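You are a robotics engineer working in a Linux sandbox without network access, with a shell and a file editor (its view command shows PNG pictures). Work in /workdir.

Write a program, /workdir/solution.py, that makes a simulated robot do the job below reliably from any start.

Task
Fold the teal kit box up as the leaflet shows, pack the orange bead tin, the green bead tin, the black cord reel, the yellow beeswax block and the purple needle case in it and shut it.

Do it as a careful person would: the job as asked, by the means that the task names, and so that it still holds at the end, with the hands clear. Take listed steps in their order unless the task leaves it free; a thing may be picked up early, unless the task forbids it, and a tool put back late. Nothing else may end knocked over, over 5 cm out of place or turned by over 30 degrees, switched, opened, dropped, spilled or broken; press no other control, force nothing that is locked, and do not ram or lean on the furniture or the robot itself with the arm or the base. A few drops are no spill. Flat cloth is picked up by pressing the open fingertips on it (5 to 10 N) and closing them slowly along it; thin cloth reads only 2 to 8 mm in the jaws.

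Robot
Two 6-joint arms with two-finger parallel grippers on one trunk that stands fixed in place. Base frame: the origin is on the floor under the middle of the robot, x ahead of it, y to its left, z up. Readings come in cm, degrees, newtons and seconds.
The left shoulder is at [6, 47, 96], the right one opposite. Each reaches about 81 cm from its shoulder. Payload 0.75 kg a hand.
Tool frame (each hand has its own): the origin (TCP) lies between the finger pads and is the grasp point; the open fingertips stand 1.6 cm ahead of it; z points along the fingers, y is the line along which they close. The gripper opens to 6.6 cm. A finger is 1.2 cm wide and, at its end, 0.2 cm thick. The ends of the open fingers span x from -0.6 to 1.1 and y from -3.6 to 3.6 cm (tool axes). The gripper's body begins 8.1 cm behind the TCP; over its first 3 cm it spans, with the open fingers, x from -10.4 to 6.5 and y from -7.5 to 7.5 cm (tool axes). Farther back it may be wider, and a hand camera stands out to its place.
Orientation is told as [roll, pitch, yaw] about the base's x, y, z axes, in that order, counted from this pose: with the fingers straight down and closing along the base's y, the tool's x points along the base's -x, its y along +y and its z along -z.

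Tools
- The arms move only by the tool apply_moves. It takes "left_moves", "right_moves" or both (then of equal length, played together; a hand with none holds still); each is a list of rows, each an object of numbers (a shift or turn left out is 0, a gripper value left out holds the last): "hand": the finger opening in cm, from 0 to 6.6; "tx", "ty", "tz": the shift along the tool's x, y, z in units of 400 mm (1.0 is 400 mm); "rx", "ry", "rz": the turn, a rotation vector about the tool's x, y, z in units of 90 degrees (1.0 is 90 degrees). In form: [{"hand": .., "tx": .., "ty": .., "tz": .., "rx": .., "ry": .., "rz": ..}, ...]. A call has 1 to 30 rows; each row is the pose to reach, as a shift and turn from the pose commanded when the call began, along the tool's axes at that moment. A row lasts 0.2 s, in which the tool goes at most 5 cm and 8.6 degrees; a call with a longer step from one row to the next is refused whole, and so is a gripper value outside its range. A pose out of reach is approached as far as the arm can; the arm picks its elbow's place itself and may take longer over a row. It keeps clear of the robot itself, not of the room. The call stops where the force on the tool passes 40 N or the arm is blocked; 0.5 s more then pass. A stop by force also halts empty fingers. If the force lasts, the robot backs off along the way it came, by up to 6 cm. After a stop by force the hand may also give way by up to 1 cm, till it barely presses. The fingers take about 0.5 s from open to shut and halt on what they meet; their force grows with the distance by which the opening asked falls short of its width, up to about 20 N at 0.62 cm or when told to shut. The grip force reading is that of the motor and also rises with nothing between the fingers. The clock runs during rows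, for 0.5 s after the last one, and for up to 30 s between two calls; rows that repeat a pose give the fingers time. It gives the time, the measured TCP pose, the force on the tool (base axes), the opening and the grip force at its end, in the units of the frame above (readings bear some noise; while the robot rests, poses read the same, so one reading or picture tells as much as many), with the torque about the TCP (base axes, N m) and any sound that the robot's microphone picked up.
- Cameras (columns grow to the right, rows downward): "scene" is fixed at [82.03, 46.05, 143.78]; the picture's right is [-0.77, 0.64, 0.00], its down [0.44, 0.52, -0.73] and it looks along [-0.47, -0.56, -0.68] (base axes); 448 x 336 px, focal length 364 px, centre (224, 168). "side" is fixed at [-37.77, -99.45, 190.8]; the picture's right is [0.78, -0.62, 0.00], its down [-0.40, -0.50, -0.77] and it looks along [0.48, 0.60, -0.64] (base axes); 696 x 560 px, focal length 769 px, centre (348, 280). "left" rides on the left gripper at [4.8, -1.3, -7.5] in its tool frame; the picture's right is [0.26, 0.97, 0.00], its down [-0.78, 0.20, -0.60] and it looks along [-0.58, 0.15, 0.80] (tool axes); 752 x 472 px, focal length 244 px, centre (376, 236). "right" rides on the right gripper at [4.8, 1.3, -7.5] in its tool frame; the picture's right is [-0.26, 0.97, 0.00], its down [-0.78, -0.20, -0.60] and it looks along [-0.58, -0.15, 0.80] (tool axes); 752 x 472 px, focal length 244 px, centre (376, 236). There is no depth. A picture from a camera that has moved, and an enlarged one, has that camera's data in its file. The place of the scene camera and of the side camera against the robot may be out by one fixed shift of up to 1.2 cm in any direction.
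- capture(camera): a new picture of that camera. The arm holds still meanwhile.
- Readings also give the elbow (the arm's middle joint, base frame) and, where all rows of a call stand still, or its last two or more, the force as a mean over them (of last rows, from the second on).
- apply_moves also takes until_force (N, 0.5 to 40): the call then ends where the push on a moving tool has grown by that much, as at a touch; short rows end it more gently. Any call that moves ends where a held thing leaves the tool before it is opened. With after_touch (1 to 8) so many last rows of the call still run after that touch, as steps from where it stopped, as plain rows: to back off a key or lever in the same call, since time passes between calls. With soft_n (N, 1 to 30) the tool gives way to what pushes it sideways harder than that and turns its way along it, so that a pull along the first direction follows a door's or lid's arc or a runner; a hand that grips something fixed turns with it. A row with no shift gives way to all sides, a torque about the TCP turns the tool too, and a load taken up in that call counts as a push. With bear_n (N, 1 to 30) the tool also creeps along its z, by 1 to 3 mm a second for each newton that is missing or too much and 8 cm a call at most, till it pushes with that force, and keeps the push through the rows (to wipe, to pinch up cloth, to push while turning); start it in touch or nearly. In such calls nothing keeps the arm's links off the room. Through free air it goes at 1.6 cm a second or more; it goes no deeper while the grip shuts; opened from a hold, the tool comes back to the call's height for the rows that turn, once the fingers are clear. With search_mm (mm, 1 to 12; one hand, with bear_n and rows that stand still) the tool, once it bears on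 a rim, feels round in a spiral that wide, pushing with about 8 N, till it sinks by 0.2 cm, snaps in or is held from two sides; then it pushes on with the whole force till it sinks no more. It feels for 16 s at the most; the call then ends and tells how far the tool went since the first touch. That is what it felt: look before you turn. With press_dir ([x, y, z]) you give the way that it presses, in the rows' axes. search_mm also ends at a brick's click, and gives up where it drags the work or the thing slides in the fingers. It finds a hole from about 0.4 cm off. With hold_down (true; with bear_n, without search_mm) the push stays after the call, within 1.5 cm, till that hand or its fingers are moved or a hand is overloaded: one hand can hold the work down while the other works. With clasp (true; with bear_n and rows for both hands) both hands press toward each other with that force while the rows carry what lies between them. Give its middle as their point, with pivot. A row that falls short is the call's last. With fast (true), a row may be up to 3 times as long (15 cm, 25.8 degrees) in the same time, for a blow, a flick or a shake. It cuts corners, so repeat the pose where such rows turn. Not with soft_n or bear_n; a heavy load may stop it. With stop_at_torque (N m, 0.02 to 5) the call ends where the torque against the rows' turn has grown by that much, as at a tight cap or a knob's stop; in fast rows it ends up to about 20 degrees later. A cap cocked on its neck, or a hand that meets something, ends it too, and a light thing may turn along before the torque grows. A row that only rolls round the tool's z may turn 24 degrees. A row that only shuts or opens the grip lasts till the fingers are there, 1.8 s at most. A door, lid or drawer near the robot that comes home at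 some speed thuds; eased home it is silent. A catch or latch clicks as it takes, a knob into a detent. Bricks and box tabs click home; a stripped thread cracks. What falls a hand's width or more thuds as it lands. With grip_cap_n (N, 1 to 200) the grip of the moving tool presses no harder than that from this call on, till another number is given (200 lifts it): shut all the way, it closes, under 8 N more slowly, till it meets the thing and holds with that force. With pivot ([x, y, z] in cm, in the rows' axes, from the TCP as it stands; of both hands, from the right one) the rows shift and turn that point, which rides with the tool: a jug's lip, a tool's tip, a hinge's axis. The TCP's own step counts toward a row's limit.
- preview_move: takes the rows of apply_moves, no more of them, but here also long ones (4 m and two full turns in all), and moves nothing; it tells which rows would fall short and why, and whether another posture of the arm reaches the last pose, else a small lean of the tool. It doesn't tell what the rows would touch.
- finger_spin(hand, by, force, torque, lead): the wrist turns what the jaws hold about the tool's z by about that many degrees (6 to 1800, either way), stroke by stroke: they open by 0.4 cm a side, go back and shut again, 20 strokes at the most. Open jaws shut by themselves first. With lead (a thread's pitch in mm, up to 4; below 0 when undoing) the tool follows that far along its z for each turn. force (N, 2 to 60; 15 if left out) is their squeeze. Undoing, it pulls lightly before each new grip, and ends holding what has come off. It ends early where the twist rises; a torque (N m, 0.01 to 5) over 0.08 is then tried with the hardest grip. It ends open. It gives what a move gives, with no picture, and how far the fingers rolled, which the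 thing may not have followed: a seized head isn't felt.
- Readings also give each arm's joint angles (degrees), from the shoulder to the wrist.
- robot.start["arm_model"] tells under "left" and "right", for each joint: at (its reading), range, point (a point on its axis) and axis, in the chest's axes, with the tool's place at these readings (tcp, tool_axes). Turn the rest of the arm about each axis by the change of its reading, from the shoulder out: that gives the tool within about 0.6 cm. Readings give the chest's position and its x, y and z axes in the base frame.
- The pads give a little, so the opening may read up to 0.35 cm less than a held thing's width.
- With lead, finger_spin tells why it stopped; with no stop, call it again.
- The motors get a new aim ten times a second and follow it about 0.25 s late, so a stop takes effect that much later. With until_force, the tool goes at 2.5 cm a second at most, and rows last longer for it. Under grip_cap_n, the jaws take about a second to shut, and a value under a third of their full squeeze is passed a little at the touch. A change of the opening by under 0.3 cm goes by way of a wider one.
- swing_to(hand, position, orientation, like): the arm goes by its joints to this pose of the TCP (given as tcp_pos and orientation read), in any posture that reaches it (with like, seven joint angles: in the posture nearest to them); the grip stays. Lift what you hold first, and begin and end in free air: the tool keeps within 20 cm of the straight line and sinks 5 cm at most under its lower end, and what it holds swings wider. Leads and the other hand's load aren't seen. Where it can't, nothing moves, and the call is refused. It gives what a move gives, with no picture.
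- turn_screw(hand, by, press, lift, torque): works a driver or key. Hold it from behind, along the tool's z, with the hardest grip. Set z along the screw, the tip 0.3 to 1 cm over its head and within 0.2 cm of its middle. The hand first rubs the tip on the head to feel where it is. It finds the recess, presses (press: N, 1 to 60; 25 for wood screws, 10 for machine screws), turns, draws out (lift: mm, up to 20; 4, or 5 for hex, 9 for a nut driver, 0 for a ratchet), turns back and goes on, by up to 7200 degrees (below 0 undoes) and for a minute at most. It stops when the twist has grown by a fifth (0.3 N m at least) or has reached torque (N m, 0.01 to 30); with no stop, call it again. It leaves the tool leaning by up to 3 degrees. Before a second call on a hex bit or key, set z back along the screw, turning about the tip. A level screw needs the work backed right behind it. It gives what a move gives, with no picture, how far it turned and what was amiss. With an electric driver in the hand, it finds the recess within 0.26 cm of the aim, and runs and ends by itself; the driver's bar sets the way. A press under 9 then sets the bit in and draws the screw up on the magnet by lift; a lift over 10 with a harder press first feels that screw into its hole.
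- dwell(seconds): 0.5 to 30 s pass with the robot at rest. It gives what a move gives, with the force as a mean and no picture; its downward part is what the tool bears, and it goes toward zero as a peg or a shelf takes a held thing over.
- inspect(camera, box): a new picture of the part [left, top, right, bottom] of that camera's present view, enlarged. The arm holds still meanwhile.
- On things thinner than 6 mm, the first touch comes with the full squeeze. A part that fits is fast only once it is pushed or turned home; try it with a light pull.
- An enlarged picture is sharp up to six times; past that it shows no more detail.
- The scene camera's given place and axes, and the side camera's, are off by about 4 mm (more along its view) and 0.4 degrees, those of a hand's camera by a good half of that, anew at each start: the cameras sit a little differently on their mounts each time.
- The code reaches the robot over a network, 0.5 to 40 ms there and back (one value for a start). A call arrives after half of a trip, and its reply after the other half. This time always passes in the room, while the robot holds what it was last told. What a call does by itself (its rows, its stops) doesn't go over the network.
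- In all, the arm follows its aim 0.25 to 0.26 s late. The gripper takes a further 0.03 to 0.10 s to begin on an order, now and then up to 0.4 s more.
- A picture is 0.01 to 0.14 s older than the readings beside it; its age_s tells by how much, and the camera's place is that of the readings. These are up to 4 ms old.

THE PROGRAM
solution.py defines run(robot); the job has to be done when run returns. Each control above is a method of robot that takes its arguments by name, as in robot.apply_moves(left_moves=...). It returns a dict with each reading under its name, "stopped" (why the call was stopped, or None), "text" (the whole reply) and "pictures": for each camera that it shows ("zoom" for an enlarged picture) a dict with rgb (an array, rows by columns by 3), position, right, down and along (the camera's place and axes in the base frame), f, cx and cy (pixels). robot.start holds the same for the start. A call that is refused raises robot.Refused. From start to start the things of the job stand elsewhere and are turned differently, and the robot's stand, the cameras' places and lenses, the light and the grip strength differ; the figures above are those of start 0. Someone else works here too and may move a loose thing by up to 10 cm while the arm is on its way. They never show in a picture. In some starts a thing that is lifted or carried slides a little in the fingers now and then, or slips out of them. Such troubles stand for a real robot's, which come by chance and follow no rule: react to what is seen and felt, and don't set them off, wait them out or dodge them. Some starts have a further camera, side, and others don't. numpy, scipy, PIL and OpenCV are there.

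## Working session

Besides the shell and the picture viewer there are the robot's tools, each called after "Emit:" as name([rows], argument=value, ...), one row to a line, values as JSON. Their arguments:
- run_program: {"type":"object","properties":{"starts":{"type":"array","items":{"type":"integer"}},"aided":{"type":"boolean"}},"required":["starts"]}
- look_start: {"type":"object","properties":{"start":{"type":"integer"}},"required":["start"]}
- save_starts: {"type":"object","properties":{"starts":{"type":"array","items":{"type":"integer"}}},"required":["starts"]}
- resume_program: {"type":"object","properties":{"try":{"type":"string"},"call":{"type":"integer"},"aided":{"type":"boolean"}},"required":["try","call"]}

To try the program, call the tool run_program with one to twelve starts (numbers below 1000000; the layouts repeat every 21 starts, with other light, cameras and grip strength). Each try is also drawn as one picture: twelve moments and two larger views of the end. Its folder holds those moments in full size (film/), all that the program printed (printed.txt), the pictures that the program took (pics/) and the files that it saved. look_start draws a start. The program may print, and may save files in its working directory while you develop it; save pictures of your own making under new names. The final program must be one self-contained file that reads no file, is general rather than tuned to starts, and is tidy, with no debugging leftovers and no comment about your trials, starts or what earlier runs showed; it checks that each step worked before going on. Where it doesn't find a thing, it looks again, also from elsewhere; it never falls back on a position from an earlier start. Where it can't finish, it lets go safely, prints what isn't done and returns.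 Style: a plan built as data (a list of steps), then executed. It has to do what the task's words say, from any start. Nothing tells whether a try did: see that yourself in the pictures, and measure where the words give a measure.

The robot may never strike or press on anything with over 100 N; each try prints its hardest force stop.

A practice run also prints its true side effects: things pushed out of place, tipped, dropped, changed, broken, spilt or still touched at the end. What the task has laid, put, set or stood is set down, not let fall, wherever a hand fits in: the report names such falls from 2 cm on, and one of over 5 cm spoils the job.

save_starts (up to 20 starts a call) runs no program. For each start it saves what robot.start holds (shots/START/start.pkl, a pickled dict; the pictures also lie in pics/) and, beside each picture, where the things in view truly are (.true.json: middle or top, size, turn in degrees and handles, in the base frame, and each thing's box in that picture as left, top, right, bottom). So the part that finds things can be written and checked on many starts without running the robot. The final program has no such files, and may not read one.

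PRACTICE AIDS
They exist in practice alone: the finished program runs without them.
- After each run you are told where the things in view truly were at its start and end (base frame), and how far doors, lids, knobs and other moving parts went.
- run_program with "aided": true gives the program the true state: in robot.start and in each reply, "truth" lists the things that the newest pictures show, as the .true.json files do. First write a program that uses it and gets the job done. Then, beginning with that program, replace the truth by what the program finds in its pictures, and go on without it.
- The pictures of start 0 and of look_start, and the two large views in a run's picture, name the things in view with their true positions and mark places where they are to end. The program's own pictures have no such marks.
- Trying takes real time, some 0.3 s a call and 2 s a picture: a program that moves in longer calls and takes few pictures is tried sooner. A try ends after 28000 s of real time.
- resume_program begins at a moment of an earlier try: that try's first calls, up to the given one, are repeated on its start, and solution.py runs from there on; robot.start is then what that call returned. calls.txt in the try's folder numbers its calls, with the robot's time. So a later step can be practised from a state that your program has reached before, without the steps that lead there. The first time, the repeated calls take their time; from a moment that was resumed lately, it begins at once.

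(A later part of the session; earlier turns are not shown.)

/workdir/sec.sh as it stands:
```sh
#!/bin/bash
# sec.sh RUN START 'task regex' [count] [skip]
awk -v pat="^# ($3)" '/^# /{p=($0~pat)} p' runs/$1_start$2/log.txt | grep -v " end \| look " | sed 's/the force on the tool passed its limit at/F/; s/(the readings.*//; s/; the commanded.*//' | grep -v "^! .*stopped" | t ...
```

```bash
cd /workdir && sed -n 1,300p src/e_job.py
```

```text
# ---------------------------------------------------------------- where the box can stand

GRID = np.mgrid[28:59:2, -2:47:2, -180:180:10]
PLACES = GRID.reshape(3, -1).T.astype(float)
PARKS = {'left': Way(np.array([28.0, 48, 108]), FINGERS_DOWN, ZERO),
         'right': Way(np.array([30.0, -46, 108]), FINGERS_DOWN, ZERO)}


def grid_links():
    """Pairs of neighbouring places, and how far the card shifts and turns between them."""
    cells, links = np.indices(GRID.shape[1:]).reshape(3, -1).T, []
    for step in np.mgrid[-1:2, -1:2, -1:2].reshape(3, -1).T[14:]:
        ends = cells + step
        ends[:, 2] %= GRID.shape[3]
        keep = np.flatnonzero(np.all((ends >= 0) & (ends < GRID.shape[1:]), 1))
        links.append((keep, np.ravel_multi_index(ends[keep].T, GRID.shape[1:]), np.tile(step * [2, 2, 2.5], (len(keep), 1))))
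    return [np.concatenate(part) for part in zip(*links)]


LINKS = grid_links()


BALANCE, SLUGGISHNESS = np.array([0, 4.5]), 170
WORKPLACE = np.array([38.0, 12.0])
LEANS = (0, -12, 12, -24, 24, -35, 35)


def handles(box):
    """Ways to take hold of the box at the origin: pinching a raised side, or pressing on the flat card."""
    pinches, spots = [], [BALANCE]
    for side, sign in (('left', -1), ('right', 1)):
        if box[side + ' side'] > 45:
            spot = along_card((2.8, box[side + ' side']), face=0)
            pinches += [Way(on_table(((8.65 + spot[0]) * sign, 1), spot[1]), aim_tool(-UP, X * flip), grip=0) for flip in (1, -1)]
        elif box[side + ' side'] < 8:
            spots += [(10.7 * sign, -8.6), (10.7 * sign, 8.4)]
    return pinches + [Way(on_table(spot, CARD), aim_tool(-UP, Y * flip), grip=0.8)
                      for spot in spots for flip in (1, -1) if len(pinches) < 4]


def trailing(hold):
    """The links that flat card follows when it is dragged by one spot, and so trails behind it."""
    first, _, step = LINKS
    spot, spin = hold.point[:2], np.radians(step[:, 2] * 4)
    lever = spot - BALANCE
    arm = (lever @ [1, 1j]) * np.exp(1j * (np.radians(PLACES[first, 2]) + spin / 2))
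    swing = np.imag(np.conj(arm) * (step[:, :2] @ [1, 1j])) + spin * (lever @ spot)
    return abs(swing / (lever @ lever + SLUGGISHNESS) - spin) < 0.035


# ---------------------------------------------------------------- the job

class Job:
    """What is known about the box, the things and the room, and the moves that all tasks share."""

    def __init__(self, robot):
        self.robot, self.room = robot, Room()
        self.left, self.right = self.arms = Arm(robot, 'left'), Arm(robot, 'right')
        self.left.other, self.right.other = self.right, self.left
        self.box, self.things, self.views, self.maps = None, {}, [], {}
        self.parked, self.stuck, self.astray = set(), set(), set()
        self.active = self.left

    def note(self, *values):
        pass

    # ------------------------------------------------------------ getting about

    def travel(self, arm, way, alone=True):
        """Goes by the joints to a waypoint in free air, over the lowest arch that clears everything."""
        other = arm.other
        if alone and other.side not in self.parked:
            self.travel(other, PARKS[other.side], alone=False)
            self.parked.add(other.side)
        self.parked.discard(arm.side)
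        self.active = arm
        first, last, routes = arm.joints, inverse(arm.side, way.tcp, way.rot)[0], []
        for before, after in ((0, 0), (0, 7), (7, 0), (7, 7), (0, 16), (16, 0), (16, 16), (28, 28)):
            corners = [first, first - np.radians(before) * np.eye(6)[1], last - np.radians(after) * np.eye(6)[1], last]
            poses = [forward(arm.side, q)[:2] for q in densify(corners, 0.16)]
            room = self.room.clearance(arm.side, *map(np.array, zip(*poses)), self.box)
            spare = min(0, room.min() - min(2, room[0], room[-1]) + 0.3)
            routes.append((spare, [corners[i] for i, lift in ((1, before), (2, after)) if lift]))
            if spare == 0:
                break
        for q in max(routes, key=lambda route: route[0])[1]:
            arm.swing(Way(*forward(arm.side, q)[:2], ZERO))
        arm.swing(way._replace(grip=None, force=ZERO))

    def let_go(self):
        """Opens both hands where they are and draws them back clear of the box."""
        top = self.box.points(EDGES)[:, 2].max() - TABLE if self.box else 0
        for arm in self.arms[::-1]:
            for _ in range(2 * (arm.side not in self.parked)):
                try:
                    arm.rise(arm.way.point[2] - TABLE + 1.2)
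                    arm.move(arm.way.shifted(-5 * arm.way.rot[:, 2]))
                    arm.rise(max(12, top + 4))
                    break
                except Trouble:
                    continue

    # ------------------------------------------------------------ looking

    def shoot(self, arm, points=None):
        if arm.width < WIDE - 0.2:
            arm.move(arm.way.opened(WIDE), hold=1)
        if points is None:
            return View(self.robot.capture(camera=arm.side)['pictures'][arm.side], arm)
        return View(self.robot.inspect(camera=arm.side, box=zoom_box(arm, points))['pictures']['zoom'], arm)

    def visit(self, lookouts, score):
        """Goes to the best lookout that the arm finds a way to."""
        for _ in range(4):
            best = score.argmax()
            try:
                self.travel(lookouts.arm, lookouts.way(best))
                return best
            except Trouble:
                score = score - 9 * (norm(lookouts.joints - lookouts.joints[best], axis=1) < 0.5)
        raise Trouble(f'the {lookouts.arm.side} hand gets to no place to look from')

    def scan(self, arm, area, views, count):
        """Adds pictures until each point of an area has been seen twice from nearby, or for `count` times."""
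        spots = area[np.linspace(0, len(area) - 1, 9).astype(int)]
        lookouts = Lookouts(arm, self.room, self.box, spots, (32, 42), (0, 22))
        sees = lookouts.sees(area) & (norm(area - lookouts.eyes[:, None], axis=2) < 48)
        for _ in range(count):
            seen = sum((np.isfinite(view.colours(area[None])[0, :, 0]) & (norm(area - view.eye, axis=1) < 48)
                        for view in views), np.zeros(len(area)))
            gain = sees @ np.clip(2 - seen, 0, 2) ** 2 / len(area)
            if gain.max() < 0.04:
                break
            self.visit(lookouts, gain - 0.02 * lookouts.effort)
            views.append(self.shoot(arm))

    @staticmethod
    def match_blank(guesses, view):
        """The best fit of the flat blank to one picture whose camera may be well off."""
        fits = []
        for guess in guesses:
            box = refine(guess, [view], guess.state, FLAT_DOUBT, (2.5, 1.6, 0.8, 0.4, 0.2, 0.15), wobble=LOOSE_CAMERA)[0]
            found, due = agreement(box, [view])
            fits.append((found.sum() - 0.4 * due.sum(), found.sum() / max(due.sum(), 60), box, view.match(box, 0.15)))
            view.wobble = np.zeros(6)
            view.pose_camera()
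        return max(fits, key=lambda fit: fit[0])[1:]

    def find_blank(self):
        """Finds the flat blank, from high above the table."""
        area = grid_points((22, -10), (11, 15), 4, 0).reshape(-1, 3)
        lookouts = Lookouts(self.left, self.room, None, [on_table((43, y)) for y in (6, 16, 26)], (48,), (0, 15, 25))
        score = lookouts.sees(area).mean(1) - 0.1 * lookouts.effort
        for _ in range(5):
            used = self.visit(lookouts, score)
            view, scene = self.shoot(self.left), View(self.robot.capture(camera='scene')['pictures']['scene'])
            guesses = search(Box([42, 18] + [0] * (STATE - 2)), [view, scene], 20)
            share, box, match = self.match_blank([fine for guess in guesses for fine in search(guess, [view], 4, 0)], view)
            if share > 0.65:
                return box, match
            score -= 0.5 * (norm(lookouts.joints - lookouts.joints[used], axis=1) < 1)
        raise Trouble("the flat box isn't to be seen")

    def calibrate(self):
        """Learns the arms' zero errors and the cameras' seats from varied pictures of the blank."""
        self.box, first = self.find_blank()
        matches, points = [first], self.box.points(EDGES[::12])
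        spots = [self.box.at(x, y) for x, y in ((0, 5), (-9, -6), (9, -6), (-8, 17), (8, 17))]
        for arm, distances, slants in ((self.left, (22, 30), (0, 20, 35)), (self.right, (24, 32, 42), (0, 20, 35, 50))):
            lookouts = Lookouts(arm, self.room, self.box, spots, distances, slants)
            worth = lookouts.sees(points).mean(1) / norm(lookouts.eyes - points.mean(0), axis=1)
            novelty, chosen = np.full(len(worth), 2.0), []
            for _ in range(7):
                chosen.append((worth * novelty).argmax())
                novelty = np.minimum(novelty, norm((lookouts.joints - lookouts.joints[chosen[-1]]) * [2, 2, 2, 1.3, 1.6, 0.6], axis=1))
            for i in sorted(chosen, key=lambda i: -lookouts.joints[i, 5] * np.sign(arm.joints[5])):
                self.visit(lookouts, -norm(lookouts.joints - lookouts.joints[i], axis=1))
                view = self.shoot(arm)
                share, _, match = self.match_blank(search(self.box, [view], 8, 10), view)
                matches += [match] * int(share > 0.6)
            if sum(match.view.arm is arm for match in matches) < 3:
                raise Trouble(f"the {arm.side} hand's camera doesn't make out the box")
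        for scale in (3, 1, 0.3, 0.08):
            self.box = adjust(self.box, matches, self.box.state, FLAT_DOUBT, scale, arms=self.arms)[0]
        for arm in self.arms:
            arm.take_stock()
        self.views = [match.view for match in matches]

    def survey(self):
        """Calibrates, maps the table and finds the five things."""
        self.calibrate()
        self.scan(self.right, grid_points((25, -26), (11, 11), 4, 0).reshape(-1, 3), self.views, 4)
        self.scan(self.left, grid_points((28, 18), (12, 10), 4, 0).reshape(-1, 3), self.views, 2)
        self.room.chart(self.views, self.box)
        self.spot(THINGS, self.views)
        for thing in THINGS:
            if thing not in self.things:
                self.seek(thing)
        self.room.rightmost = min(place[1] for place in self.things.values())

    def spot(self, things, views, slack=0):
        """Tells which of these things show in the pictures, and notes where if they are more than `slack` off."""
        top = TopView(views, MAP_POINTS + UP * 1.9, self.room.bare(self.box))
        spots = {thing: spot for thing in things if (spot := spot_thing(thing, top, self.room.usable)) is not None}
        for thing, spot in spots.items():
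            if norm(spot - self.things.get(thing, ZERO)[:2]) > slack:
                like = top.like(thing) * (norm(top.points[..., :2] - spot, axis=2) < thing.radius + 0.3)
                offsets = (top.points[..., :2] - spot) @ [1, 1j]
                self.things[thing] = np.array([*spot, np.degrees(np.angle(np.sum(like * offsets ** 2))) / 2])
        return list(spots)

    def seek(self, thing):
        """Looks for a thing round where it was last seen, then all over the table."""
        last_seen = [place[:2] for other, place in self.things.items() if other is thing]
        for middle in last_seen + [(42, -10), (42, 12), (42, 32), (38, 52)]:
            views = []
            area = grid_points(np.subtract(middle, 16), (9, 9), 4, 0).reshape(-1, 3)
            self.scan(self.left if middle[1] > 5 else self.right, area[(area[:, 0] > 22) & (area[:, 0] < 66)], views, 3)
            if views and self.spot([thing], views):
                return
        raise Trouble(f"the {thing.name} isn't to be found")

    def look(self, expected=None, looks=1):
        """Fits the model to new pictures; the creases that were worked on may be far from what is expected."""
        expected = expected or {}
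        prior = self.box.folded(expected)
        for _ in range(3):
            if self.look_near(prior, list(expected), looks):
                return
            views = [self.views[-1], View(self.robot.capture(camera='scene')['pictures']['scene'])]
            guesses = [fine for guess in search(prior, views, 24, count=4) for fine in search(guess, views[:1], 4, 10, 1)]
            fits = [fit_box(guess, views[:1], self.doubt(guess, list(expected)))[0] for guess in guesses]
            prior = prior.moved(max(fits, key=lambda fit: merit(fit, views[:1])).place)
        raise Trouble("the box can't be made out")

    @staticmethod
    def doubt(box, worked, bent=3):
        """How far each part of the state may be off."""
        doubt = {name: bent if box[name] > 20 else 3 if abs(box[name]) > 0.5 or bent > 3 else 0.05 for name in NAMES[1:]}
        doubt.update({name: (40, 9)[name == 'inner wall'] for name in worked})
        if box['front wall'] > UPRIGHT:
            doubt.update({name: 1 for name in LOCKED if name != 'front wall' or name not in worked})
        return np.array([3, 3, 10, *doubt.values()], float)

    def look_near(self, prior, worked, looks):
        """Takes pictures of where the box should be until the model fits them; False if it never does."""
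        moved = CARRIED[EDGE_PANEL][:, [NAMES.index(name) for name in worked]].any(1)
        outline, focus = prior.points(EDGES[::10]), prior.points(EDGES[moved | ~moved.any()][::4])
        lookouts = Lookouts(self.left, self.room, prior, [outline.mean(0), (outline.mean(0) + focus.mean(0)) / 2], (30, 37), (0, 17, 32))
        score = (lookouts.sees(outline).mean(1) + lookouts.sees(focus).mean(1) - 0.07 * lookouts.effort
                 - 0.006 * norm(lookouts.eyes - focus.mean(0), axis=1) - 0.5 * lookouts.sights[:, 2])
        self.views = []
        for count in range(4):
            used = self.visit(lookouts, score)
            score -= 0.6 * (lookouts.sights @ lookouts.sights[used] > cos(26))
            self.views = self.views[-2:] + [self.shoot(self.left, outline if count < 2 else None)]
            fits = [fit_box(prior, self.views, self.doubt(prior, worked))]
            if fits[0][2] < 0.8:
                fits += [fit_box(guess, self.views, self.doubt(prior, worked, (3, 9)[count > 1]))
                         for start in [prior] + [self.box] * (count > 0) for guess in search(start, self.views, 12, 30, 1)]
            box, spread, share = max(fits, key=lambda fit: merit(fit[0], self.views))
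            self.note('look', count, share, spread[[SLOT[name] for name in worked]])
            sharp = all(spread[SLOT[name]] < 1.2 + 2 * count for name in worked if name in SEEN_WELL)
            if share > 0.8 - 0.07 * count and sharp and count + 1 >= looks:
                self.update(box.folded(LOCKED) if box['front wall'] > UPRIGHT else box)
                return True
        return False

    def update(self, box):
        """Takes a new state of the box; what is packed goes along with it."""
        for thing in filter(self.inside, self.things):
            self.things[thing][:2] = box.at(*(on_table(self.things[thing]) - self.box.origin) @ self.box.axes)[:2]
        self.box = box

    # ------------------------------------------------------------ moving the box

    def loose_things(self):
        return [thing for thing in self.things if not self.inside(thing)]

    def inside(self, thing):
        x, y, _ = (on_table(self.things[thing]) - self.box.origin) @ self.box.axes
        return abs(x) < 7.3 and -4.4 < y < 4.8 and self.box['front wall'] > UPRIGHT

    def gaps(self, points, places):
        """How far each loose thing is from the low ones of these points, at each place of the box."""
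        points, axes = points[points[:, 2] < TABLE + 3], turn(places[:, 2:] * UP)
        return {thing: distance_to(np.einsum('ni,nij->nj', on_table(self.things[thing]) - places * [1, 1, 0], axes), points)
                - thing.radius for thing in self.loose_things()}

    def crowding(self, points, places):
        """What it costs that these points come near the loose things, at each place of the box."""
        return sum((np.clip(4 - gap, 0, 3) / 3 + (gap < 1.5) * (1 + 40 * (thing in self.stuck))
                    for thing, gap in self.gaps(points, places).items()), np.zeros(len(places)))

    def fitness(self, task, box, places):
        """The leeway that a task has at each place of the box, for each of its choices."""
        box = box.moved(ZERO)
        return np.array([np.min([self.room.leeway_at(side, ways, places) for side, ways in task.course(box, choice).items()]
```

```bash
cd /workdir && sed -n 300,570p src/e_job.py
```

```text
        return np.array([np.min([self.room.leeway_at(side, ways, places) for side, ways in task.course(box, choice).items()]
                                + [np.full(len(places), 9.0)], 0) for choice in task.choices])

    def workspace(self, task):
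        """The card, the hands' low parts in a task and what else it needs free, for the box at the origin."""
        box = self.box.moved(ZERO)
        hands = [way.tcp + WHOLE_HAND @ way.rot.T for ways in task.course(box, task.choices[0]).values() for way in ways]
        return np.concatenate([box.points(FACES), task.KEEP_FREE, *[hand[hand[:, 2] < TABLE + 3] for hand in hands]])

    def ready(self, task):
        here = self.box.place[None]
        return (self.fitness(task, self.box, here).max() > 0.3 and self.room.gap_at(self.box, here)[0] > -1.5
                and self.crowding(self.workspace(task), here)[0] < 40)

    def choose_route(self, tasks):
        """The cheapest way to a place that suits the next tasks: its first hold and stretch, and all its places."""
        box, count = self.box, len(PLACES)
        gap = self.room.gap_at(box, PLACES)
        toll = 1 + 25 * np.clip(1.5 - gap, 0, 9) + 1.5 * self.crowding(box.moved(ZERO).points(FACES), PLACES)
        holds, links, starts = [(arm, hold) for arm in self.arms for hold in handles(box)], [], []
        here = norm(wrap(PLACES - box.place) * [1, 1, 0.25], axis=1)
        for k, (arm, hold) in enumerate(holds):
            held = self.room.leeway_at(arm.side, [hold, hold.shifted(UP * 6)], np.vstack([PLACES, box.place])) > 0.6
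            usable = held[LINKS[0]] & held[LINKS[1]] & (trailing(hold) if hold.grip else True)
            first, last, step = (part[usable] for part in LINKS)
            length = norm(step * [1, 1, 2 if hold.grip else 1], axis=1) * (1 + (arm is self.right))
            links.append((first + k * count, last + k * count, length * (toll[first] + toll[last]) / 4))
            cells = np.flatnonzero(held[:-1])
            links.append((cells + k * count, cells + len(holds) * count, np.full(len(cells), 22.0)))
            if held[-1] and here[cells].min() < 4:
                starts.append(k * count + cells[here[cells].argmin()])
        if not starts:
            raise Trouble('the box is out of reach')
        first, last, cost = (np.concatenate(part) for part in zip(*links))
        graph = sparse.csr_matrix((cost, (first, last)), shape=(count * (len(holds) + 1),) * 2)
        costs, sources, _ = csgraph.dijkstra(graph, False, starts, return_predecessors=True, min_only=True)
        worth, still = np.zeros(count), np.ones(count, bool)
        for i, task in enumerate(tasks[:7]):
            if task not in self.maps:
                self.maps[task] = np.minimum(self.fitness(task, box, PLACES).max(0), self.room.gap_at(box, PLACES) + 0.5)
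            still &= self.maps[task] > (1.2 if i else 0.8)
            worth += still * (22 + 3 * np.minimum(self.maps[task], 3)) * bool(task.course(box, 1))
            box = box.folded(task.outcome)
        worth += (14 * np.minimum(self.maps[tasks[0]], 3) - 1e4 * (self.maps[tasks[0]] <= 0.8) - 3 * toll
                  - 18 * self.crowding(self.workspace(tasks[0]), PLACES))
        totals = costs - np.tile(worth, len(holds) + 1)
        nodes = [totals.argmin()]
        if totals[nodes[0]] > 5e3:
            raise Trouble(f'there is no room to work on the {tasks[0].name}')
        while sources[nodes[0]] >= 0:
            nodes.insert(0, sources[nodes[0]])
        self.note('route', PLACES[nodes[-1] % count], self.maps[tasks[0]][nodes[-1] % count], costs[nodes[-1]], len({node // count for node in nodes}))
        holds_used, cells = np.divmod(nodes, count)
        return *holds[holds_used[0]], PLACES[cells[np.cumprod(holds_used == holds_used[0]) > 0]], PLACES[cells]

    def slide(self, arm, hold, places):
        """Slides the box through places."""
        first = hold.placed(self.box.place)
        path = [hold.placed(place) for place in places[min(1, len(places) - 1):]]
        self.travel(arm, first.shifted(UP * 7))
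        if hold.grip:
            arm.settle(first.shifted(UP * 1.2), within=0.3, tries=1)
            arm.move(first, step=0.5)
            arm.bear(first, press=7, hold=3)
            arm.bear(*path, press=7, hold=3)
            self.note('dragged', hold.point[:2], places[-1], path[-1].point - arm.where().point)
            arm.bear(path[-1].shifted((path[-1].point - arm.where().point) * [1, 1, 0]), press=7, hold=3)
            arm.way = arm.where()
        else:
            arm.move(first.shifted(UP * 4).opened(4.5), first.opened(4.5), hold=1)
            arm.move(first, hold=2)
            if arm.width < 0.08:
                return arm.rise(9)
            arm.move(*[way.shifted(UP * 0.15) for way in [first] + path], angle=7)
            arm.move(path[-1], hold=1)
            arm.move(path[-1].opened(4.5), hold=1)
        arm.rise(9)
        self.update(self.box.moved(places[-1]))

    def clear_away(self, task, places):
        """Puts aside what is in the way of the box at these places and of the task at the last; tells if anything was."""
        card, workspace = self.box.moved(ZERO).points(FACES), self.workspace(task)
        uses = [(card, place) for place in places[2:]] + [(workspace, places[-1])]
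        blocking = {thing: None for points, place in uses for thing, gap in self.gaps(points, place[None]).items() if gap < 0.9}
        taken = np.concatenate([points @ turn(UP * place[2]).T + place * [1, 1, 0] for points, place in [(card, self.box.place)] + uses])
        for thing in blocking:
            if thing in self.stuck:
                raise Trouble(f"the {thing.name} is in the box's way")
            spots = self.free_spots(thing, taken)
            spots[:, 3] += 0.5 * abs(norm(spots[:, :2] - WORKPLACE, axis=1) - task.ASIDE)
            self.note('aside', thing.name, len(spots))
            if not self.transfer(thing, spots, 0):
                self.stuck.add(thing)
        return bool(blocking)

    def make_ready(self, tasks):
        """Brings the box to a place where the first task can be done, and tells how to do it there."""
        task, self.stuck = tasks[0], set()
        for _ in range(14):
            if not self.ready(task):
                arm, hold, stretch, route = self.choose_route(tasks)
                if not self.clear_away(task, route):
                    self.slide(arm, hold, stretch)
                    self.stuck = set()
            elif not self.clear_away(task, self.box.place[None]):
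                return task.choices[self.fitness(task, self.box, self.box.place[None]).argmax()]
            self.look()
        raise Trouble(f"the box doesn't get to a place for the {task.name}")

    # ------------------------------------------------------------ moving the things

    def free_spots(self, thing, taken):
        """Places on the table for a thing, as rows of x, y, direction and cost."""
        spots = grid_points((29, self.room.rightmost), (13, int((66 - self.room.rightmost) / 2.5)), 2.5, 0).reshape(-1, 3)
        others = np.array([on_table(place) for other, place in self.things.items() if other is not thing])
        room = np.minimum.reduce([distance_to(spots, taken) - 1, distance_to(spots, others) - 1.5,
                                  lookup(self.room.to_clutter, spots) - 1]) - thing.radius
        return np.array([(x, y, angle, -min(spare, 4)) for (x, y, _), spare in zip(spots, room) if spare > 1.5
                         for angle in range(0, 360, 45)]).reshape(-1, 4)

    def onward(self, thing, spots, slots):
        """For each spot, the leeway with which a hand could take a thing on from there to one of its slots."""
        best = np.full(len(spots), -9.0)
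        for arm in self.arms:
            for closing, lean in ((closing, lean) for closing in (90, 270) for lean in LEANS):
                ways = [thing.grasp(closing, lean).shifted(UP * height) for height in (0, 7)]
                at_slot = self.room.leeway_at(arm.side, ways, slots).max()
                best = np.maximum(best, np.minimum(at_slot, self.room.leeway_at(arm.side, ways, spots)))
        return best.reshape(-1, 8).max(1).repeat(8) if thing.round else best

    def grasps(self, thing, arm):
        """Ways to grasp the thing where it lies, for the thing at the origin, each with its cost."""
        place, card, options = self.things[thing], KDTree(np.vstack([self.box.points(EDGES), self.box.points(FACES)])), []
        others = [(spot[:2], other.radius * 0.9) for other, spot in self.things.items() if other is not thing]
        for closing in range(0, 360, 15 if thing.round else 90):
            for lean in LEANS:
                way = thing.grasp(closing, lean)
                spare = self.room.leeway_at(arm.side, [way, way.shifted(UP * 7)], place[None])[0]
                if spare > 0.4:
                    fingers = way.placed(place).tcp + finger_backs(way.grip) @ way.placed(place).rot.T
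                    room = min(card.query(fingers)[0].min() - 0.5, *[norm(fingers[:4, :2] - at, axis=1).min() - radius for at, radius in others])
                    lengthwise = closing % 180 == 0 and not thing.round
                    options.append((abs(lean) / 8 + 4 * lengthwise - min(spare, 2.5) - 4 * min(room, 1.2), closing, way))
        return options

    def low_path(self, thing, first, last):
        """Waypoints on which a held thing just clears the table, the other things and the card."""
        others = [(*place[:2], TABLE + 2.5, other.radius) for other, place in self.things.items() if other is not thing]
        obstacles = np.vstack([np.pad(self.box.points(EDGES), ((0, 0), (0, 1))), others])
        path = [first] + between(first, last, 2, 6)
        gaps = norm(np.array([way.point for way in path])[:, None, :2] - obstacles[:, :2], axis=2) - obstacles[:, 3]
        heights = obstacles[:, 2] - TABLE + 0.9 - 1.2 * np.maximum(0, gaps - thing.radius - 1.2)
        return [way.shifted(UP * max(1.3, height)).opened(0) for way, height in zip(path, heights.max(1))]

    def choose_transfer(self, thing, targets, floor):
        """The arm, the grasp and the target for the cheapest way of moving a thing to one of the targets."""
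        options, passable, place = [], [], self.things[thing]
        for arm in self.arms:
            enough = len(options) + (900 if floor else 70)
            for cost, closing, way in sorted(self.grasps(thing, arm), key=lambda option: option[0]):
                if len(options) > enough:
                    break
                places = targets[:, :3] - UP * (closing + 90) * thing.round
                spare = self.room.leeway_at(arm.side, [way, way.shifted(UP * 6)], places)
                costs = cost + targets[:, 3] - np.minimum(spare, 2.5) + abs(wrap(places[:, 2] - place[2])) / 120
                if thing.round or closing % 180 or not floor:
                    options += [(costs[i] + (arm is self.right), arm, way, places[i]) for i in np.argsort(costs) if spare[i] > 0.4][:6]
        for cost, arm, way, target in sorted(options, key=lambda option: option[0])[:150]:
            path = self.low_path(thing, way.placed(place), way.placed(target))
            height = max(each.point[2] for each in path) - way.point[2]
            room = self.room.clearance(arm.side, np.array([w.tcp for w in path]), np.array([w.rot for w in path]), self.box, 0)
            if room.min() > -0.1 and height < 7.5:
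                passable.append((cost + height, arm, way, target))
                if len(passable) > 11:
                    break
        return min(passable, key=lambda option: option[0])[1:] if passable else None

    def transfer(self, thing, targets, floor):
        """Moves a thing to the best of some targets; False if no hand can get it to any of them."""
        for count in range(5):
            choice = self.choose_transfer(thing, targets, floor) if len(targets) else None
            if not choice:
                return False
            arm, way, target = choice
            before = self.things[thing]
            self.travel(arm, way.placed(before).shifted(UP * 7))
            view = self.shoot(arm)
            seen = measure_thing(thing, view, before[:2], self.room.bare(self.box))
            self.note('measured', arm.side, before, seen, target)
            if seen is None:
                in_view = self.spot([thing], [view])
                if not in_view:
                    self.seek(thing)
                if not (in_view and count):
                    continue
                seen = self.things[thing]
            seen[2] = before[2] + wrap(seen[2] - before[2], 90) * (not thing.round)
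            self.things[thing] = seen
            if norm(seen[:2] - before[:2]) < 1.5 and abs(seen[2] - before[2]) < 20:
                break
        else:
            raise Trouble(f"the {thing.name} can't be made out")
        self.astray.add(thing)
        self.carry(arm, thing, way.placed(self.things[thing]), way.placed(target), floor)
        self.astray.remove(thing)
        self.things[thing] = target.copy()
        return True

    def carry(self, arm, thing, pick, put, floor):
        """Picks a thing up, carries it low and sets it down on a floor."""
        path, put = self.low_path(thing, pick, put), put.shifted(UP * floor)
        arm.settle(pick.shifted(UP * 2.6), within=0.15)
        arm.move(pick, step=1, hold=1)
        arm.move(pick.opened(0), hold=3, grip_cap_n=12)
        width, top = arm.width, np.argmax([way.point[2] for way in path]) + 1
        short = np.clip(arm.where().point[2] - pick.point[2], 0, 0.6)
        path = [way.shifted(UP * short) for way in path]
        for ways in ([], path[:1], path[1:top], path[top:]):
            if ways:
                arm.settle(*ways, within=0.2, tries=2, step=3.3)
            self.note('carry', arm.width, short, arm.where().point - arm.way.point, max([0] + [way.point[2] - pick.point[2] for way in ways]))
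            if not min(thing.width, thing.height) - 0.6 < arm.width < thing.length + 0.6:
                raise Trouble(f"the {thing.name} isn't in the hand")
        arm.move(put.opened(0), step=1, hold=2)
        arm.move(put.opened(width + 0.9), hold=2, grip_cap_n=200)
        arm.move(put.shifted(UP * 6).opened(None))
        arm.rise(10)

    # ------------------------------------------------------------ carrying out the plan

    def attempt(self, tasks):
        """One go at the first of the tasks, and a look at what came of it."""
        task = tasks[0]
        try:
            choice = self.make_ready(tasks)
            expected = task.attempt(self, choice) or {}
        except Trouble as trouble:
            print(f'{task.name}: {trouble}')
            self.let_go()
            expected = {}
        self.look({name: expected.get(name, self.box[name]) for name in task.outcome}, task.looks)
        while self.astray:
            self.seek(self.astray.pop())
        task.review(self)

    def carry_out(self, tasks, later):
        """Works on a step's tasks, the handiest first, until all are done."""
        tried = dict.fromkeys(tasks, 0)
        while pending := [task for task in tasks if not task.done(self)]:
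            pending.sort(key=lambda task: (tried[task] // task.patience, not tried[task] % task.patience, not self.ready(task)))
            if tried[pending[0]] == pending[0].tries:
                raise Trouble(f"the {pending[0].name} doesn't stay as it should")
            tried[pending[0]] += 1
            self.attempt(pending + later)


FLAT_DOUBT = np.array([20, 20, 30] + [0.01] * (STATE - 3))
LOOSE_CAMERA = np.array([2, 2, 2, 0.06, 0.06, 0.06])
SEEN_WELL = [name for name in NAMES if name not in ('wall top', 'inner wall', 'flap')]


def run(robot):
    job, plan = Job(robot), make_plan()
    try:
        job.survey()
        while plan:
            job.carry_out(plan[0][1], [task for _, tasks in plan[1:] for task in tasks])
            plan.pop(0)
    except Trouble as trouble:
        print(f'Stopped, because {trouble}. Not done: ' + '; '.join(text for text, _ in plan) + '.')
        job.let_go()
```

```bash
cd /workdir && ./sec.sh 095 31 'black' 60 | cut -c1-220; echo ------; ./sec.sh 095 33 'orange' 40 | cut -c1-220; tail -1 runs/095_start31/printed.txt | cut -c1-1500; tail -1 runs/095_start33/printed.txt | cut -c1-1500; ls runs/095_start31 | head -40; cat dev/off.py
```

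```text
# black cord reel call 746 t=1311
! black cord reel: no hand can take the black cord reel
= est FW90 WT83 IW96 BW38 FL54 LS90 LF90 LB93 LW99 RS90 RF90 RB102 RW98 @38.8,16.0,-9
= tru FW89 WT82 IW97 BW38 FL54 LS89 LF90 LB93 LW99 RS89 RF90 RB102 RW97 @38.8,16.1,-9 t0
# black cord reel call 755 t=1320
! black cord reel: no hand can take the black cord reel
= est FW90 WT83 IW96 BW38 FL54 LS90 LF90 LB93 LW99 RS90 RF90 RB102 RW98 @38.8,16.0,-9
= tru FW89 WT82 IW97 BW38 FL54 LS89 LF90 LB93 LW99 RS89 RF90 RB102 RW97 @38.8,16.1,-9 t0
# black cord reel call 764 t=1331
! black cord reel: no hand can take the black cord reel
= est FW90 WT83 IW96 BW38 FL54 LS90 LF90 LB93 LW99 RS90 RF90 RB102 RW98 @38.8,16.0,-9
= tru FW89 WT82 IW97 BW38 FL54 LS89 LF90 LB93 LW99 RS89 RF90 RB102 RW97 @38.8,16.1,-9 t0
# black cord reel call 823 t=1404
! black cord reel: no hand can take the black cord reel
= est FW90 WT83 IW96 BW37 FL54 LS90 LF90 LB93 LW99 RS90 RF90 RB102 RW97 @38.8,16.0,-9
= tru FW89 WT82 IW97 BW38 FL54 LS89 LF90 LB93 LW99 RS89 RF90 RB102 RW97 @38.8,16.1,-9 t0
# black cord reel call 832 t=1413
! black cord reel: no hand can take the black cord reel
= est FW90 WT83 IW96 BW38 FL54 LS90 LF90 LB93 LW99 RS90 RF90 RB102 RW97 @38.8,16.0,-9
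= tru FW89 WT82 IW97 BW38 FL54 LS89 LF90 LB93 LW99 RS89 RF90 RB102 RW97 @38.8,16.1,-9 t0
# black cord reel call 841 t=1423
! black cord reel: no hand can take the black cord reel
= est FW90 WT83 IW96 BW38 FL54 LS90 LF90 LB93 LW99 RS90 RF90 RB102 RW98 @38.8,16.0,-9
= tru FW89 WT82 IW97 BW38 FL54 LS89 LF90 LB93 LW99 RS89 RF90 RB102 RW97 @38.8,16.1,-9 t0
# black cord reel call 850 t=1433
! black cord reel: no hand can take the black cord reel
= est FW90 WT83 IW96 BW38 FL54 LS90 LF90 LB93 LW99 RS90 RF90 RB102 RW97 @38.8,16.0,-9
= tru FW89 WT82 IW97 BW38 FL54 LS89 LF90 LB93 LW99 RS89 RF90 RB102 RW97 @38.8,16.1,-9 t0
# black cord reel call 859 t=1444
! black cord reel: no hand can take the black cord reel
= est FW90 WT83 IW96 BW38 FL54 LS90 LF90 LB93 LW99 RS90 RF90 RB102 RW98 @38.8,16.0,-9
= tru FW89 WT82 IW97 BW38 FL54 LS89 LF90 LB93 LW99 RS89 RF90 RB102 RW97 @38.8,16.1,-9 t0
TROUBLE the black cord reel doesn't stay as it should
------
# orange bead tin call 807 t=1423
! orange bead tin: no hand can take the orange bead tin
= est FW90 WT83 IW96 BW38 FL55 LS90 LF90 LB104 LW99 RS90 RF90 RB103 RW97 @37.2,5.7,-38
= tru FW89 WT95 IW84 BW39 FL54 LS90 LF90 LB103 LW99 RS90 RF90 RB102 RW97 @37.5,5.5,-39 t0
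# orange bead tin call 818 t=1436
! orange bead tin: no hand can take the orange bead tin
= est FW90 WT83 IW96 BW38 FL55 LS90 LF90 LB104 LW99 RS90 RF90 RB103 RW97 @37.2,5.7,-38
= tru FW89 WT95 IW84 BW39 FL54 LS90 LF90 LB103 LW99 RS90 RF90 RB102 RW97 @37.5,5.5,-39 t0
# orange bead tin call 829 t=1448
! orange bead tin: no hand can take the orange bead tin
= est FW90 WT83 IW96 BW38 FL55 LS90 LF90 LB104 LW99 RS90 RF90 RB103 RW97 @37.2,5.7,-38
= tru FW89 WT95 IW84 BW39 FL54 LS90 LF90 LB103 LW99 RS90 RF90 RB102 RW97 @37.5,5.5,-39 t0
# orange bead tin call 884 t=1517
! orange bead tin: no hand can take the orange bead tin
= est FW90 WT83 IW96 BW37 LID1 FL55 LS90 LF90 LB104 LW99 RS90 RF90 RB102 RW97 @37.4,5.7,-39
= tru FW89 WT95 IW84 BW39 FL54 LS90 LF90 LB103 LW99 RS90 RF90 RB102 RW97 @37.6,5.4,-39 t0
# orange bead tin call 897 t=1533
! orange bead tin: no hand can take the orange bead tin
= est FW90 WT83 IW96 BW38 FL55 LS90 LF90 LB104 LW99 RS90 RF90 RB103 RW97 @37.3,5.6,-39
= tru FW89 WT95 IW84 BW39 FL54 LS90 LF90 LB103 LW99 RS90 RF90 RB102 RW97 @37.6,5.4,-39 t0
# orange bead tin call 908 t=1546
! orange bead tin: no hand can take the orange bead tin
= est FW90 WT83 IW96 BW38 FL55 LS90 LF90 LB104 LW99 RS90 RF90 RB103 RW97 @37.4,5.7,-39
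= tru FW89 WT95 IW84 BW39 FL54 LS90 LF90 LB103 LW99 RS90 RF90 RB102 RW97 @37.6,5.4,-39 t0
# orange bead tin call 919 t=1558
! orange bead tin: no hand can take the orange bead tin
= est FW90 WT83 IW96 BW39 LID-1 FL55 LS90 LF90 LB104 LW99 RS90 RF90 RB103 RW97 @37.3,5.7,-39
= tru FW89 WT95 IW84 BW39 FL54 LS90 LF90 LB103 LW99 RS90 RF90 RB102 RW97 @37.6,5.4,-39 t0
# orange bead tin call 930 t=1571
! orange bead tin: no hand can take the orange bead tin
= est FW90 WT83 IW96 BW39 LID-2 FL55 LS90 LF90 LB104 LW99 RS90 RF90 RB103 RW97 @37.3,5.7,-39
= tru FW89 WT95 IW84 BW39 FL54 LS90 LF90 LB103 LW99 RS90 RF90 RB102 RW97 @37.6,5.4,-39 t0
TROUBLE the orange bead tin doesn't stay as it should
LS23 LS68 LS78 LS89 RS21 RS19 RS61 RS76 RS81 LF80 RF75 LB77 RB75 WT4 WT24 WT24 WT35 WT60 FW28 IW96 LB103 RB102 LW34 LW68 LW99 RW36 RW68 RW97 ! FL5 FL36 FL67 ! BW-0 ! BW0 BW39 yellow+ ! purple- ! purple- ! purple- orange+ green+ ! black- ! black- ! black- ! purple- purple- purple+ ! black- ! black- ! black- ! black- ! black- TROUBLE the black cord reel doesn't stay as it should | calls 871 t 1458 real 1539 cpu 60
LS27 LS69 LS82 RS30 RS68 RS76 RS76 LS90 LF78 ! RF77 LB74 RB78 WT10 WT19 WT28 WT29 WT39 WT64 FW32 IW96 RB104 LW42 LW68 LW100 ! RW1 RW55 RW68 RW97 FL39 FL68 LB104 BW37 yellow- yellow+ purple+ ! orange- ! orange- ! orange- green+ black+ ! orange- ! orange- ! orange- ! orange- ! orange- TROUBLE the orange bead tin doesn't stay as it should | calls 944 t 1587 real 1591 cpu 72
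calls.txt
ck_103.pkl
ck_125.pkl
ck_138.pkl
ck_148.pkl
ck_160.pkl
ck_173.pkl
ck_182.pkl
ck_192.pkl
ck_202.pkl
ck_220.pkl
ck_241.pkl
ck_257.pkl
ck_269.pkl
ck_284.pkl
ck_296.pkl
ck_361.pkl
ck_399.pkl
ck_409.pkl
ck_419.pkl
ck_44.pkl
ck_452.pkl
ck_464.pkl
ck_476.pkl
ck_499.pkl
ck_509.pkl
ck_521.pkl
ck_539.pkl
ck_560.pkl
ck_570.pkl
ck_609.pkl
ck_618.pkl
ck_64.pkl
ck_649.pkl
ck_665.pkl
ck_680.pkl
ck_693.pkl
ck_706.pkl
ck_726.pkl
ck_74.pkl
"""offline helpers: load(run,start,ck) -> job-like; view(path)"""
import sys,glob,pickle,zlib,time,json,os
from PIL import Image
exec(''.join(open(f).read() for f in sorted(glob.glob('/workdir/src/*.py'))))
SHORT=dict(zip(NAMES[1:],'FW WT IW BW LID FL LS LF LB LW RS RF RB RW'.split())); LONG={v:k for k,v in SHORT.items()}
class FakeArm:
    def __init__(s,side,err,mount): s.side,s.errors,s.mount=side,err,mount
def load(d,ck):
    c=pickle.load(open(f'{d}/ck_{ck}.pkl','rb'))
    return c,{s:FakeArm(s,e,m) for s,e,m in zip(('left','right'),c['err'],c['mount'])},Box(c['box'])
def view(path,arm=None):
    j=json.load(open(path[:-4]+'.json')); j['rgb']=np.array(Image.open(path).convert('RGB')); return View(j,arm)
def show(b): return ' '.join('%s%.0f'%(v,b[k]) for k,v in SHORT.items() if abs(b[k])>1)+' @%.1f,%.1f,%.0f'%tuple(b.place)
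def draw(v,box,name,r=0.13):
    im=v.rgb.clip(0,255).astype(np.uint8).copy(); m=v.match(box,r); px=v.project(box.points(EDGES[m.index]))[0]
    for p,f in zip(px,m.found): cv2.circle(im,tuple(np.int32(p+.5)),2,(255,255,0) if f else (255,0,0),-1)
    Image.fromarray(im).save(name)
def st(box,s): return box.folded({LONG[k]:float(v) for k,v in re.findall(r'([A-Z]+)(-?\d+)',s)})
def room_of(c):
    r=Room(); m=np.unpackbits(np.frombuffer(zlib.decompress(c['clutter']),np.uint8))[:MAP_SHAPE[0]*MAP_SHAPE[1]].reshape(MAP_SHAPE)>0
    r.to_clutter=ndimage.distance_transform_edt(~m)*MAP_CELL; r.far_edge=np.tile(c['edge'].astype(float),(MAP_SHAPE[0],1)); r.table=c['table'].astype(float); r.rightmost=c["rightmost"]; r.usable=(r.to_clutter>1.5)&(MAP_POINTS[...,0]>22); return r
def job_of(d,ck):
    c,arms,box=load(d,ck); j=Job.__new__(Job); j.room=room_of(c); j.left,j.right=j.arms=arms['left'],arms['right']
    j.box=box; j.things={t:c['things'][t.name].copy() for t in THINGS}; j.maps={}; j.stuck=set(); j.parked=set(); j.note=lambda *a:None; return j
def calibrate_offline(d,start,place):
    class R: pass
    r=R(); r.start=pickle.load(open(f'/workdir/shots/{start%21}/start.pkl','rb'))
    for s in ('left','right'):
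        j=json.load(open(f'{d}/pics/000_{s}.json')); r.start['pictures'][s].update({k:j[k] for k in ('position','right','down','along')})
    job=Job(r); job.box=Box([*place]+[0]*(STATE-3))
    ps=[p for p in sorted(glob.glob(d+'/pics/0*.png')) if ('left' in p or 'right' in p) and '000_' not in p][:24]
    views=[view(p,job.left if 'left' in p else job.right) for p in ps]; ms=[]
    for v in views[:15]:
        share,_,m=job.match_blank(search(job.box,[v],8,10),v); ms+=[m]*int(share>0.6)
    for scale in (3,1,.3,.08): job.box=adjust(job.box,ms,job.box.state,FLAT_DOUBT,scale,arms=job.arms)[0]
    for v in views: v.pose_camera()
    job.views=views; job.room.chart(views,job.box); return job
```

```bash
cd /workdir && sed -n 1,72p src/d_tasks.py; sed -n 300,348p src/d_tasks.py; sed -n 463,512p src/d_tasks.py; sed -n 1,40p src/c_room.py
```

```text
# ---------------------------------------------------------------- the tasks

class Section:
    """The upright plane across a crease; a spot in it is (outward from the crease, above the table).

    At a positive tilt the hand leans inward and its outer finger is the higher one.
    `flip` is 1 or -1 and tells which way round the hand is turned.
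    """

    def __init__(self, box, at, out, flip):
        self.box, self.origin, self.out, self.flip = box, box.at(*at), box.axes @ [*out, 0], flip

    def middle(self, spot, tilt, grip=None, press=0, offset=0):
        rot = turn(np.cross(self.out, UP) * tilt) @ aim_tool(-UP, -self.out * self.flip)
        return Way(self.origin + self.out * spot[0] + UP * spot[1], rot, TIPS + Y * self.flip * offset, grip, -UP * press)

    def inner(self, spot, tilt, width, press=0):
        return self.middle(spot, tilt, width, press, width / 2)

    def outer(self, spot, tilt, width, press=0):
        return self.middle(spot, tilt, width, press, -width / 2)

    def astride(self, inner, outer, press=0):
        line = np.subtract(outer, inner)
        return self.middle(inner + line / 2, bearing(line), norm(line), press)

    def tips(self, arm):
        """Where the inner and the outer fingertip really are."""
        points = [arm.where(TIPS + Y * self.flip * side * arm.width / 2).point for side in (1, -1)]
        return (np.array(points) - self.origin) @ np.column_stack([self.out, UP])


def along_card(*links, face=CARD / 2):
    """The spot on the card's outer face at the end of (length, angle) links from a crease."""
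    spot, direction = np.array([0, CARD / 2]), 0
    for length, angle in links:
        direction += angle
        spot = spot + length * heading(direction)
    return spot + face * heading(direction - 90)


SIDES = ('left', 'right')
UPRIGHT = 80  # only the tabs keep the front wall steeper than this
LOCKED = {'front wall': 89.5, 'wall top': 83, 'inner wall': 96,
          'left side': 89.5, 'right side': 89.5, 'left front ear': 90, 'right front ear': 90}


def sprung_back(peak):
    """The angle at which a crease comes to rest after it was bent this far."""
    return 0.58 * (peak - 13)


class Task:
    """Something to be done to the box, attempted until `done` holds for what the cameras show.

    `course` gives, for each arm, the waypoints that decide where the box has to stand,
    and `outcome` the angles that the creases should have afterwards. Things in its way
    are put `ASIDE` so far from the middle of the workplace. Of its `tries`, `patience` are made
    in a row before the step's other tasks get a turn; each is judged by at least `looks` pictures.
    """
    choices, outcome, tries, patience, looks = (1, -1), {}, 4, 20, 1
    KEEP_FREE, ASIDE = np.zeros((0, 3)), 43

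    def course(self, box, choice):
        return {}

    def review(self, job):
        """Follows up the look after an attempt."""


        self.sweep[-1, 0] = min(138, self.sweep[-1, 0] + 5)
        return self.turn_in(job, ways)


class SteadiedTask(Task):
    """Work for the left hand at a crease, while the right hand holds the box down from the other end."""

    def hold(self, box):
        along = box.axes @ [0, sin(self.SLANT), -cos(self.SLANT)]
        rot = max((aim_tool(along, box.axes @ X * flip) for flip in (1, -1)), key=lambda rot: rot[2, 0])
        return Way(box.at(*self.HOLD_AT), rot, TIPS - X * 0.6, 3.5)

    def section(self, box, flip):
        return Section(box, self.CREASE, (0, np.sign(self.CREASE[1])), flip)

    def course(self, box, flip):
        hold = self.hold(box)
        return {'right': [hold.shifted(UP * 4 - 3 * hold.rot[:, 2]), hold], 'left': self.left_course(self.section(box, flip))}

    def attempt(self, job, flip):
        arm, hold = job.right, self.hold(job.box)
        job.travel(arm, hold.shifted(UP * 4 - 3 * hold.rot[:, 2]))
        for _ in range(3):
            arm.settle(hold.shifted(UP * 0.8), within=0.08, tries=4)
            arm.move(hold.pushing(-UP * self.PRESS), hold=2)
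            job.note('hold', arm.where(hold.tip).point - hold.point, arm.load)
            if arm.where(hold.tip).point[2] > hold.point[2] - 0.8:
                break
            arm.move(hold.shifted(UP * 0.8))
            hold = hold.shifted(job.box.axes @ Y * 0.45)
        else:
            raise Trouble('the right hand finds no hold on the box')
        expected = self.work(job, self.section(job.box, flip))
        self.leave(job)
        return expected or self.outcome

    @staticmethod
    def leave(job, aside=0):
        """Takes the right hand off the box, if it is still there."""
        hold = job.right.way.pushing(ZERO)
        if job.right.way.force.any():
            clear = hold.shifted(UP * 1.2 - 5 * hold.rot[:, 2])
            job.right.move(hold.shifted(UP * 0.8), clear, clear.shifted(np.array([0.3, -1, 0.2]) * aside), step=4)


class FrontTask(SteadiedTask):
    CREASE, HOLD_AT, SLANT, PRESS = (0, -6.4), (0, 3.9, CARD), -38, 13
    CHAIN = ('front wall', 'wall top', 'inner wall')

class BackTask(SteadiedTask):
    CREASE, HOLD_AT, SLANT, PRESS = (-3.5, 6.4), (5.6, -5.95, 4.5), 54, 12


class RaiseBack(BackTask):
    """Lifts the lid by its flap till the back wall stands upright, and eases it back.

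    The lid is pulled taut meanwhile, or its own crease might give way first.
    No thing may lie behind it by then, as it would have to be carried high over it.
    """
    name, outcome, least = 'back wall', {'back wall': 42, 'lid': 2}, 30
    KEEP_FREE, ASIDE = grid_points((-39, 10), (27, 21), 3, 0).reshape(-1, 3), 0

    def done(self, job):
        return job.box['back wall'] >= self.least

    def review(self, job):
        """If only the lid has come up, an ear lies over the crease."""
        self.least -= 4
        if job.stuck:
            self.KEEP_FREE = Task.KEEP_FREE
        if job.box['back wall'] < 15 < job.box['lid']:
            job.carry_out([BackEar(side, min(92, job.box[f'{side} back ear'] + 4)) for side in SIDES], [self])

    @staticmethod
    def flap(section, lift, direction, pull=0, at=1.9, grip=None):
        return section.middle(along_card((16.15 + pull, lift), (at, direction - lift), face=0), direction - 90, grip)

    def left_course(self, section):
        return [self.flap(section, *pose) for pose in ((0, 58, 0, 8), (0, 58), (46, 98), (100, 140))]

    def work(self, job, section):
        arm, box = job.left, job.box
        lift = bearing(along_card((4.35, box['back wall']), (11.8, box['lid'])))
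        direction = max(58, box['back wall'] + box['lid'] + box['flap'])
        job.travel(arm, self.flap(section, lift, direction, at=8).shifted(UP * 2), alone=False)
        arm.move(*[self.flap(section, lift, direction, at=at, grip=3) for at in (5.5, 1.9)], hold=1)
        arm.move(self.flap(section, lift, direction, grip=0), hold=2)
        job.note('grip', section.tips(arm))
        top, rest = (100, 140, 0.6), (48, 101, 0)
        for part in np.split(np.linspace((lift, direction, 0.6), top, 20), (4, 7, 11, 15)):
            arm.move(*[self.flap(section, *pose) for pose in part])
            job.note('lift', part[-1], section.tips(arm))
        arm.move(arm.way, hold=4)
        job.note('raised', section.tips(arm))
        arm.move(*[self.flap(section, *pose) for pose in np.linspace(top, rest, 10)])
        arm.move(self.flap(section, *rest, grip=4), hold=1)
        arm.move(self.flap(section, *rest, at=8, grip=WIDE))




# ---------------------------------------------------------------- seeing the table and the things

class Thing(NamedTuple):
    """Its hue and vividness are the angle and length of its tint; the slot is its place in the box.

    `fallen` is how much lighter than the table the colourless side is that it shows once it has fallen over.
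    """
    name: str
    length: float
    width: float
    height: float
    hue: tuple
    vivid: tuple
    slot: tuple
    fallen: tuple = (0, 0)

    @property
    def round(self):
        return self.length == self.width

    @property
    def radius(self):
        return self.length / 2 if self.round else np.hypot(self.length, self.width) / 2

    def grasp(self, closing, lean):
        """The hand round this thing at the origin, closing in a direction and leaning across it."""
        rot = turn(level(closing) * lean) @ aim_tool(-UP, level(closing))
        return Way(on_table(ZERO, 0.55 + 0.6 * abs(sin(lean))), rot, grip=min(WIDE, 2 + (self.width if closing % 180 else self.length)))


THINGS = [Thing('yellow beeswax block', 4.0, 2.8, 1.8, (-79, 12), (0.45, 3), (-3.7, -2.0, 0)),
          Thing('purple needle case', 5.8, 2.0, 1.7, (66, 20), (0.25, 3), (3.0, -2.0, 0)),
          Thing('orange bead tin', 3.7, 3.7, 2.0, (-22, 20), (0.3, 3), (-4.5, 2.2, 90), (0.12, 3)),
          Thing('green bead tin', 3.7, 3.7, 2.0, (-153, 14), (0.3, 3), (4.5, 2.2, 90), (0.12, 3)),
          Thing('black cord reel', 3.0, 3.0, 2.2, (-50, 15), (0.13, 0.4), (0, 2.5, 0), (-3, -0.7))]
WHITE_TINT = -0.04 + 0.16j
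```

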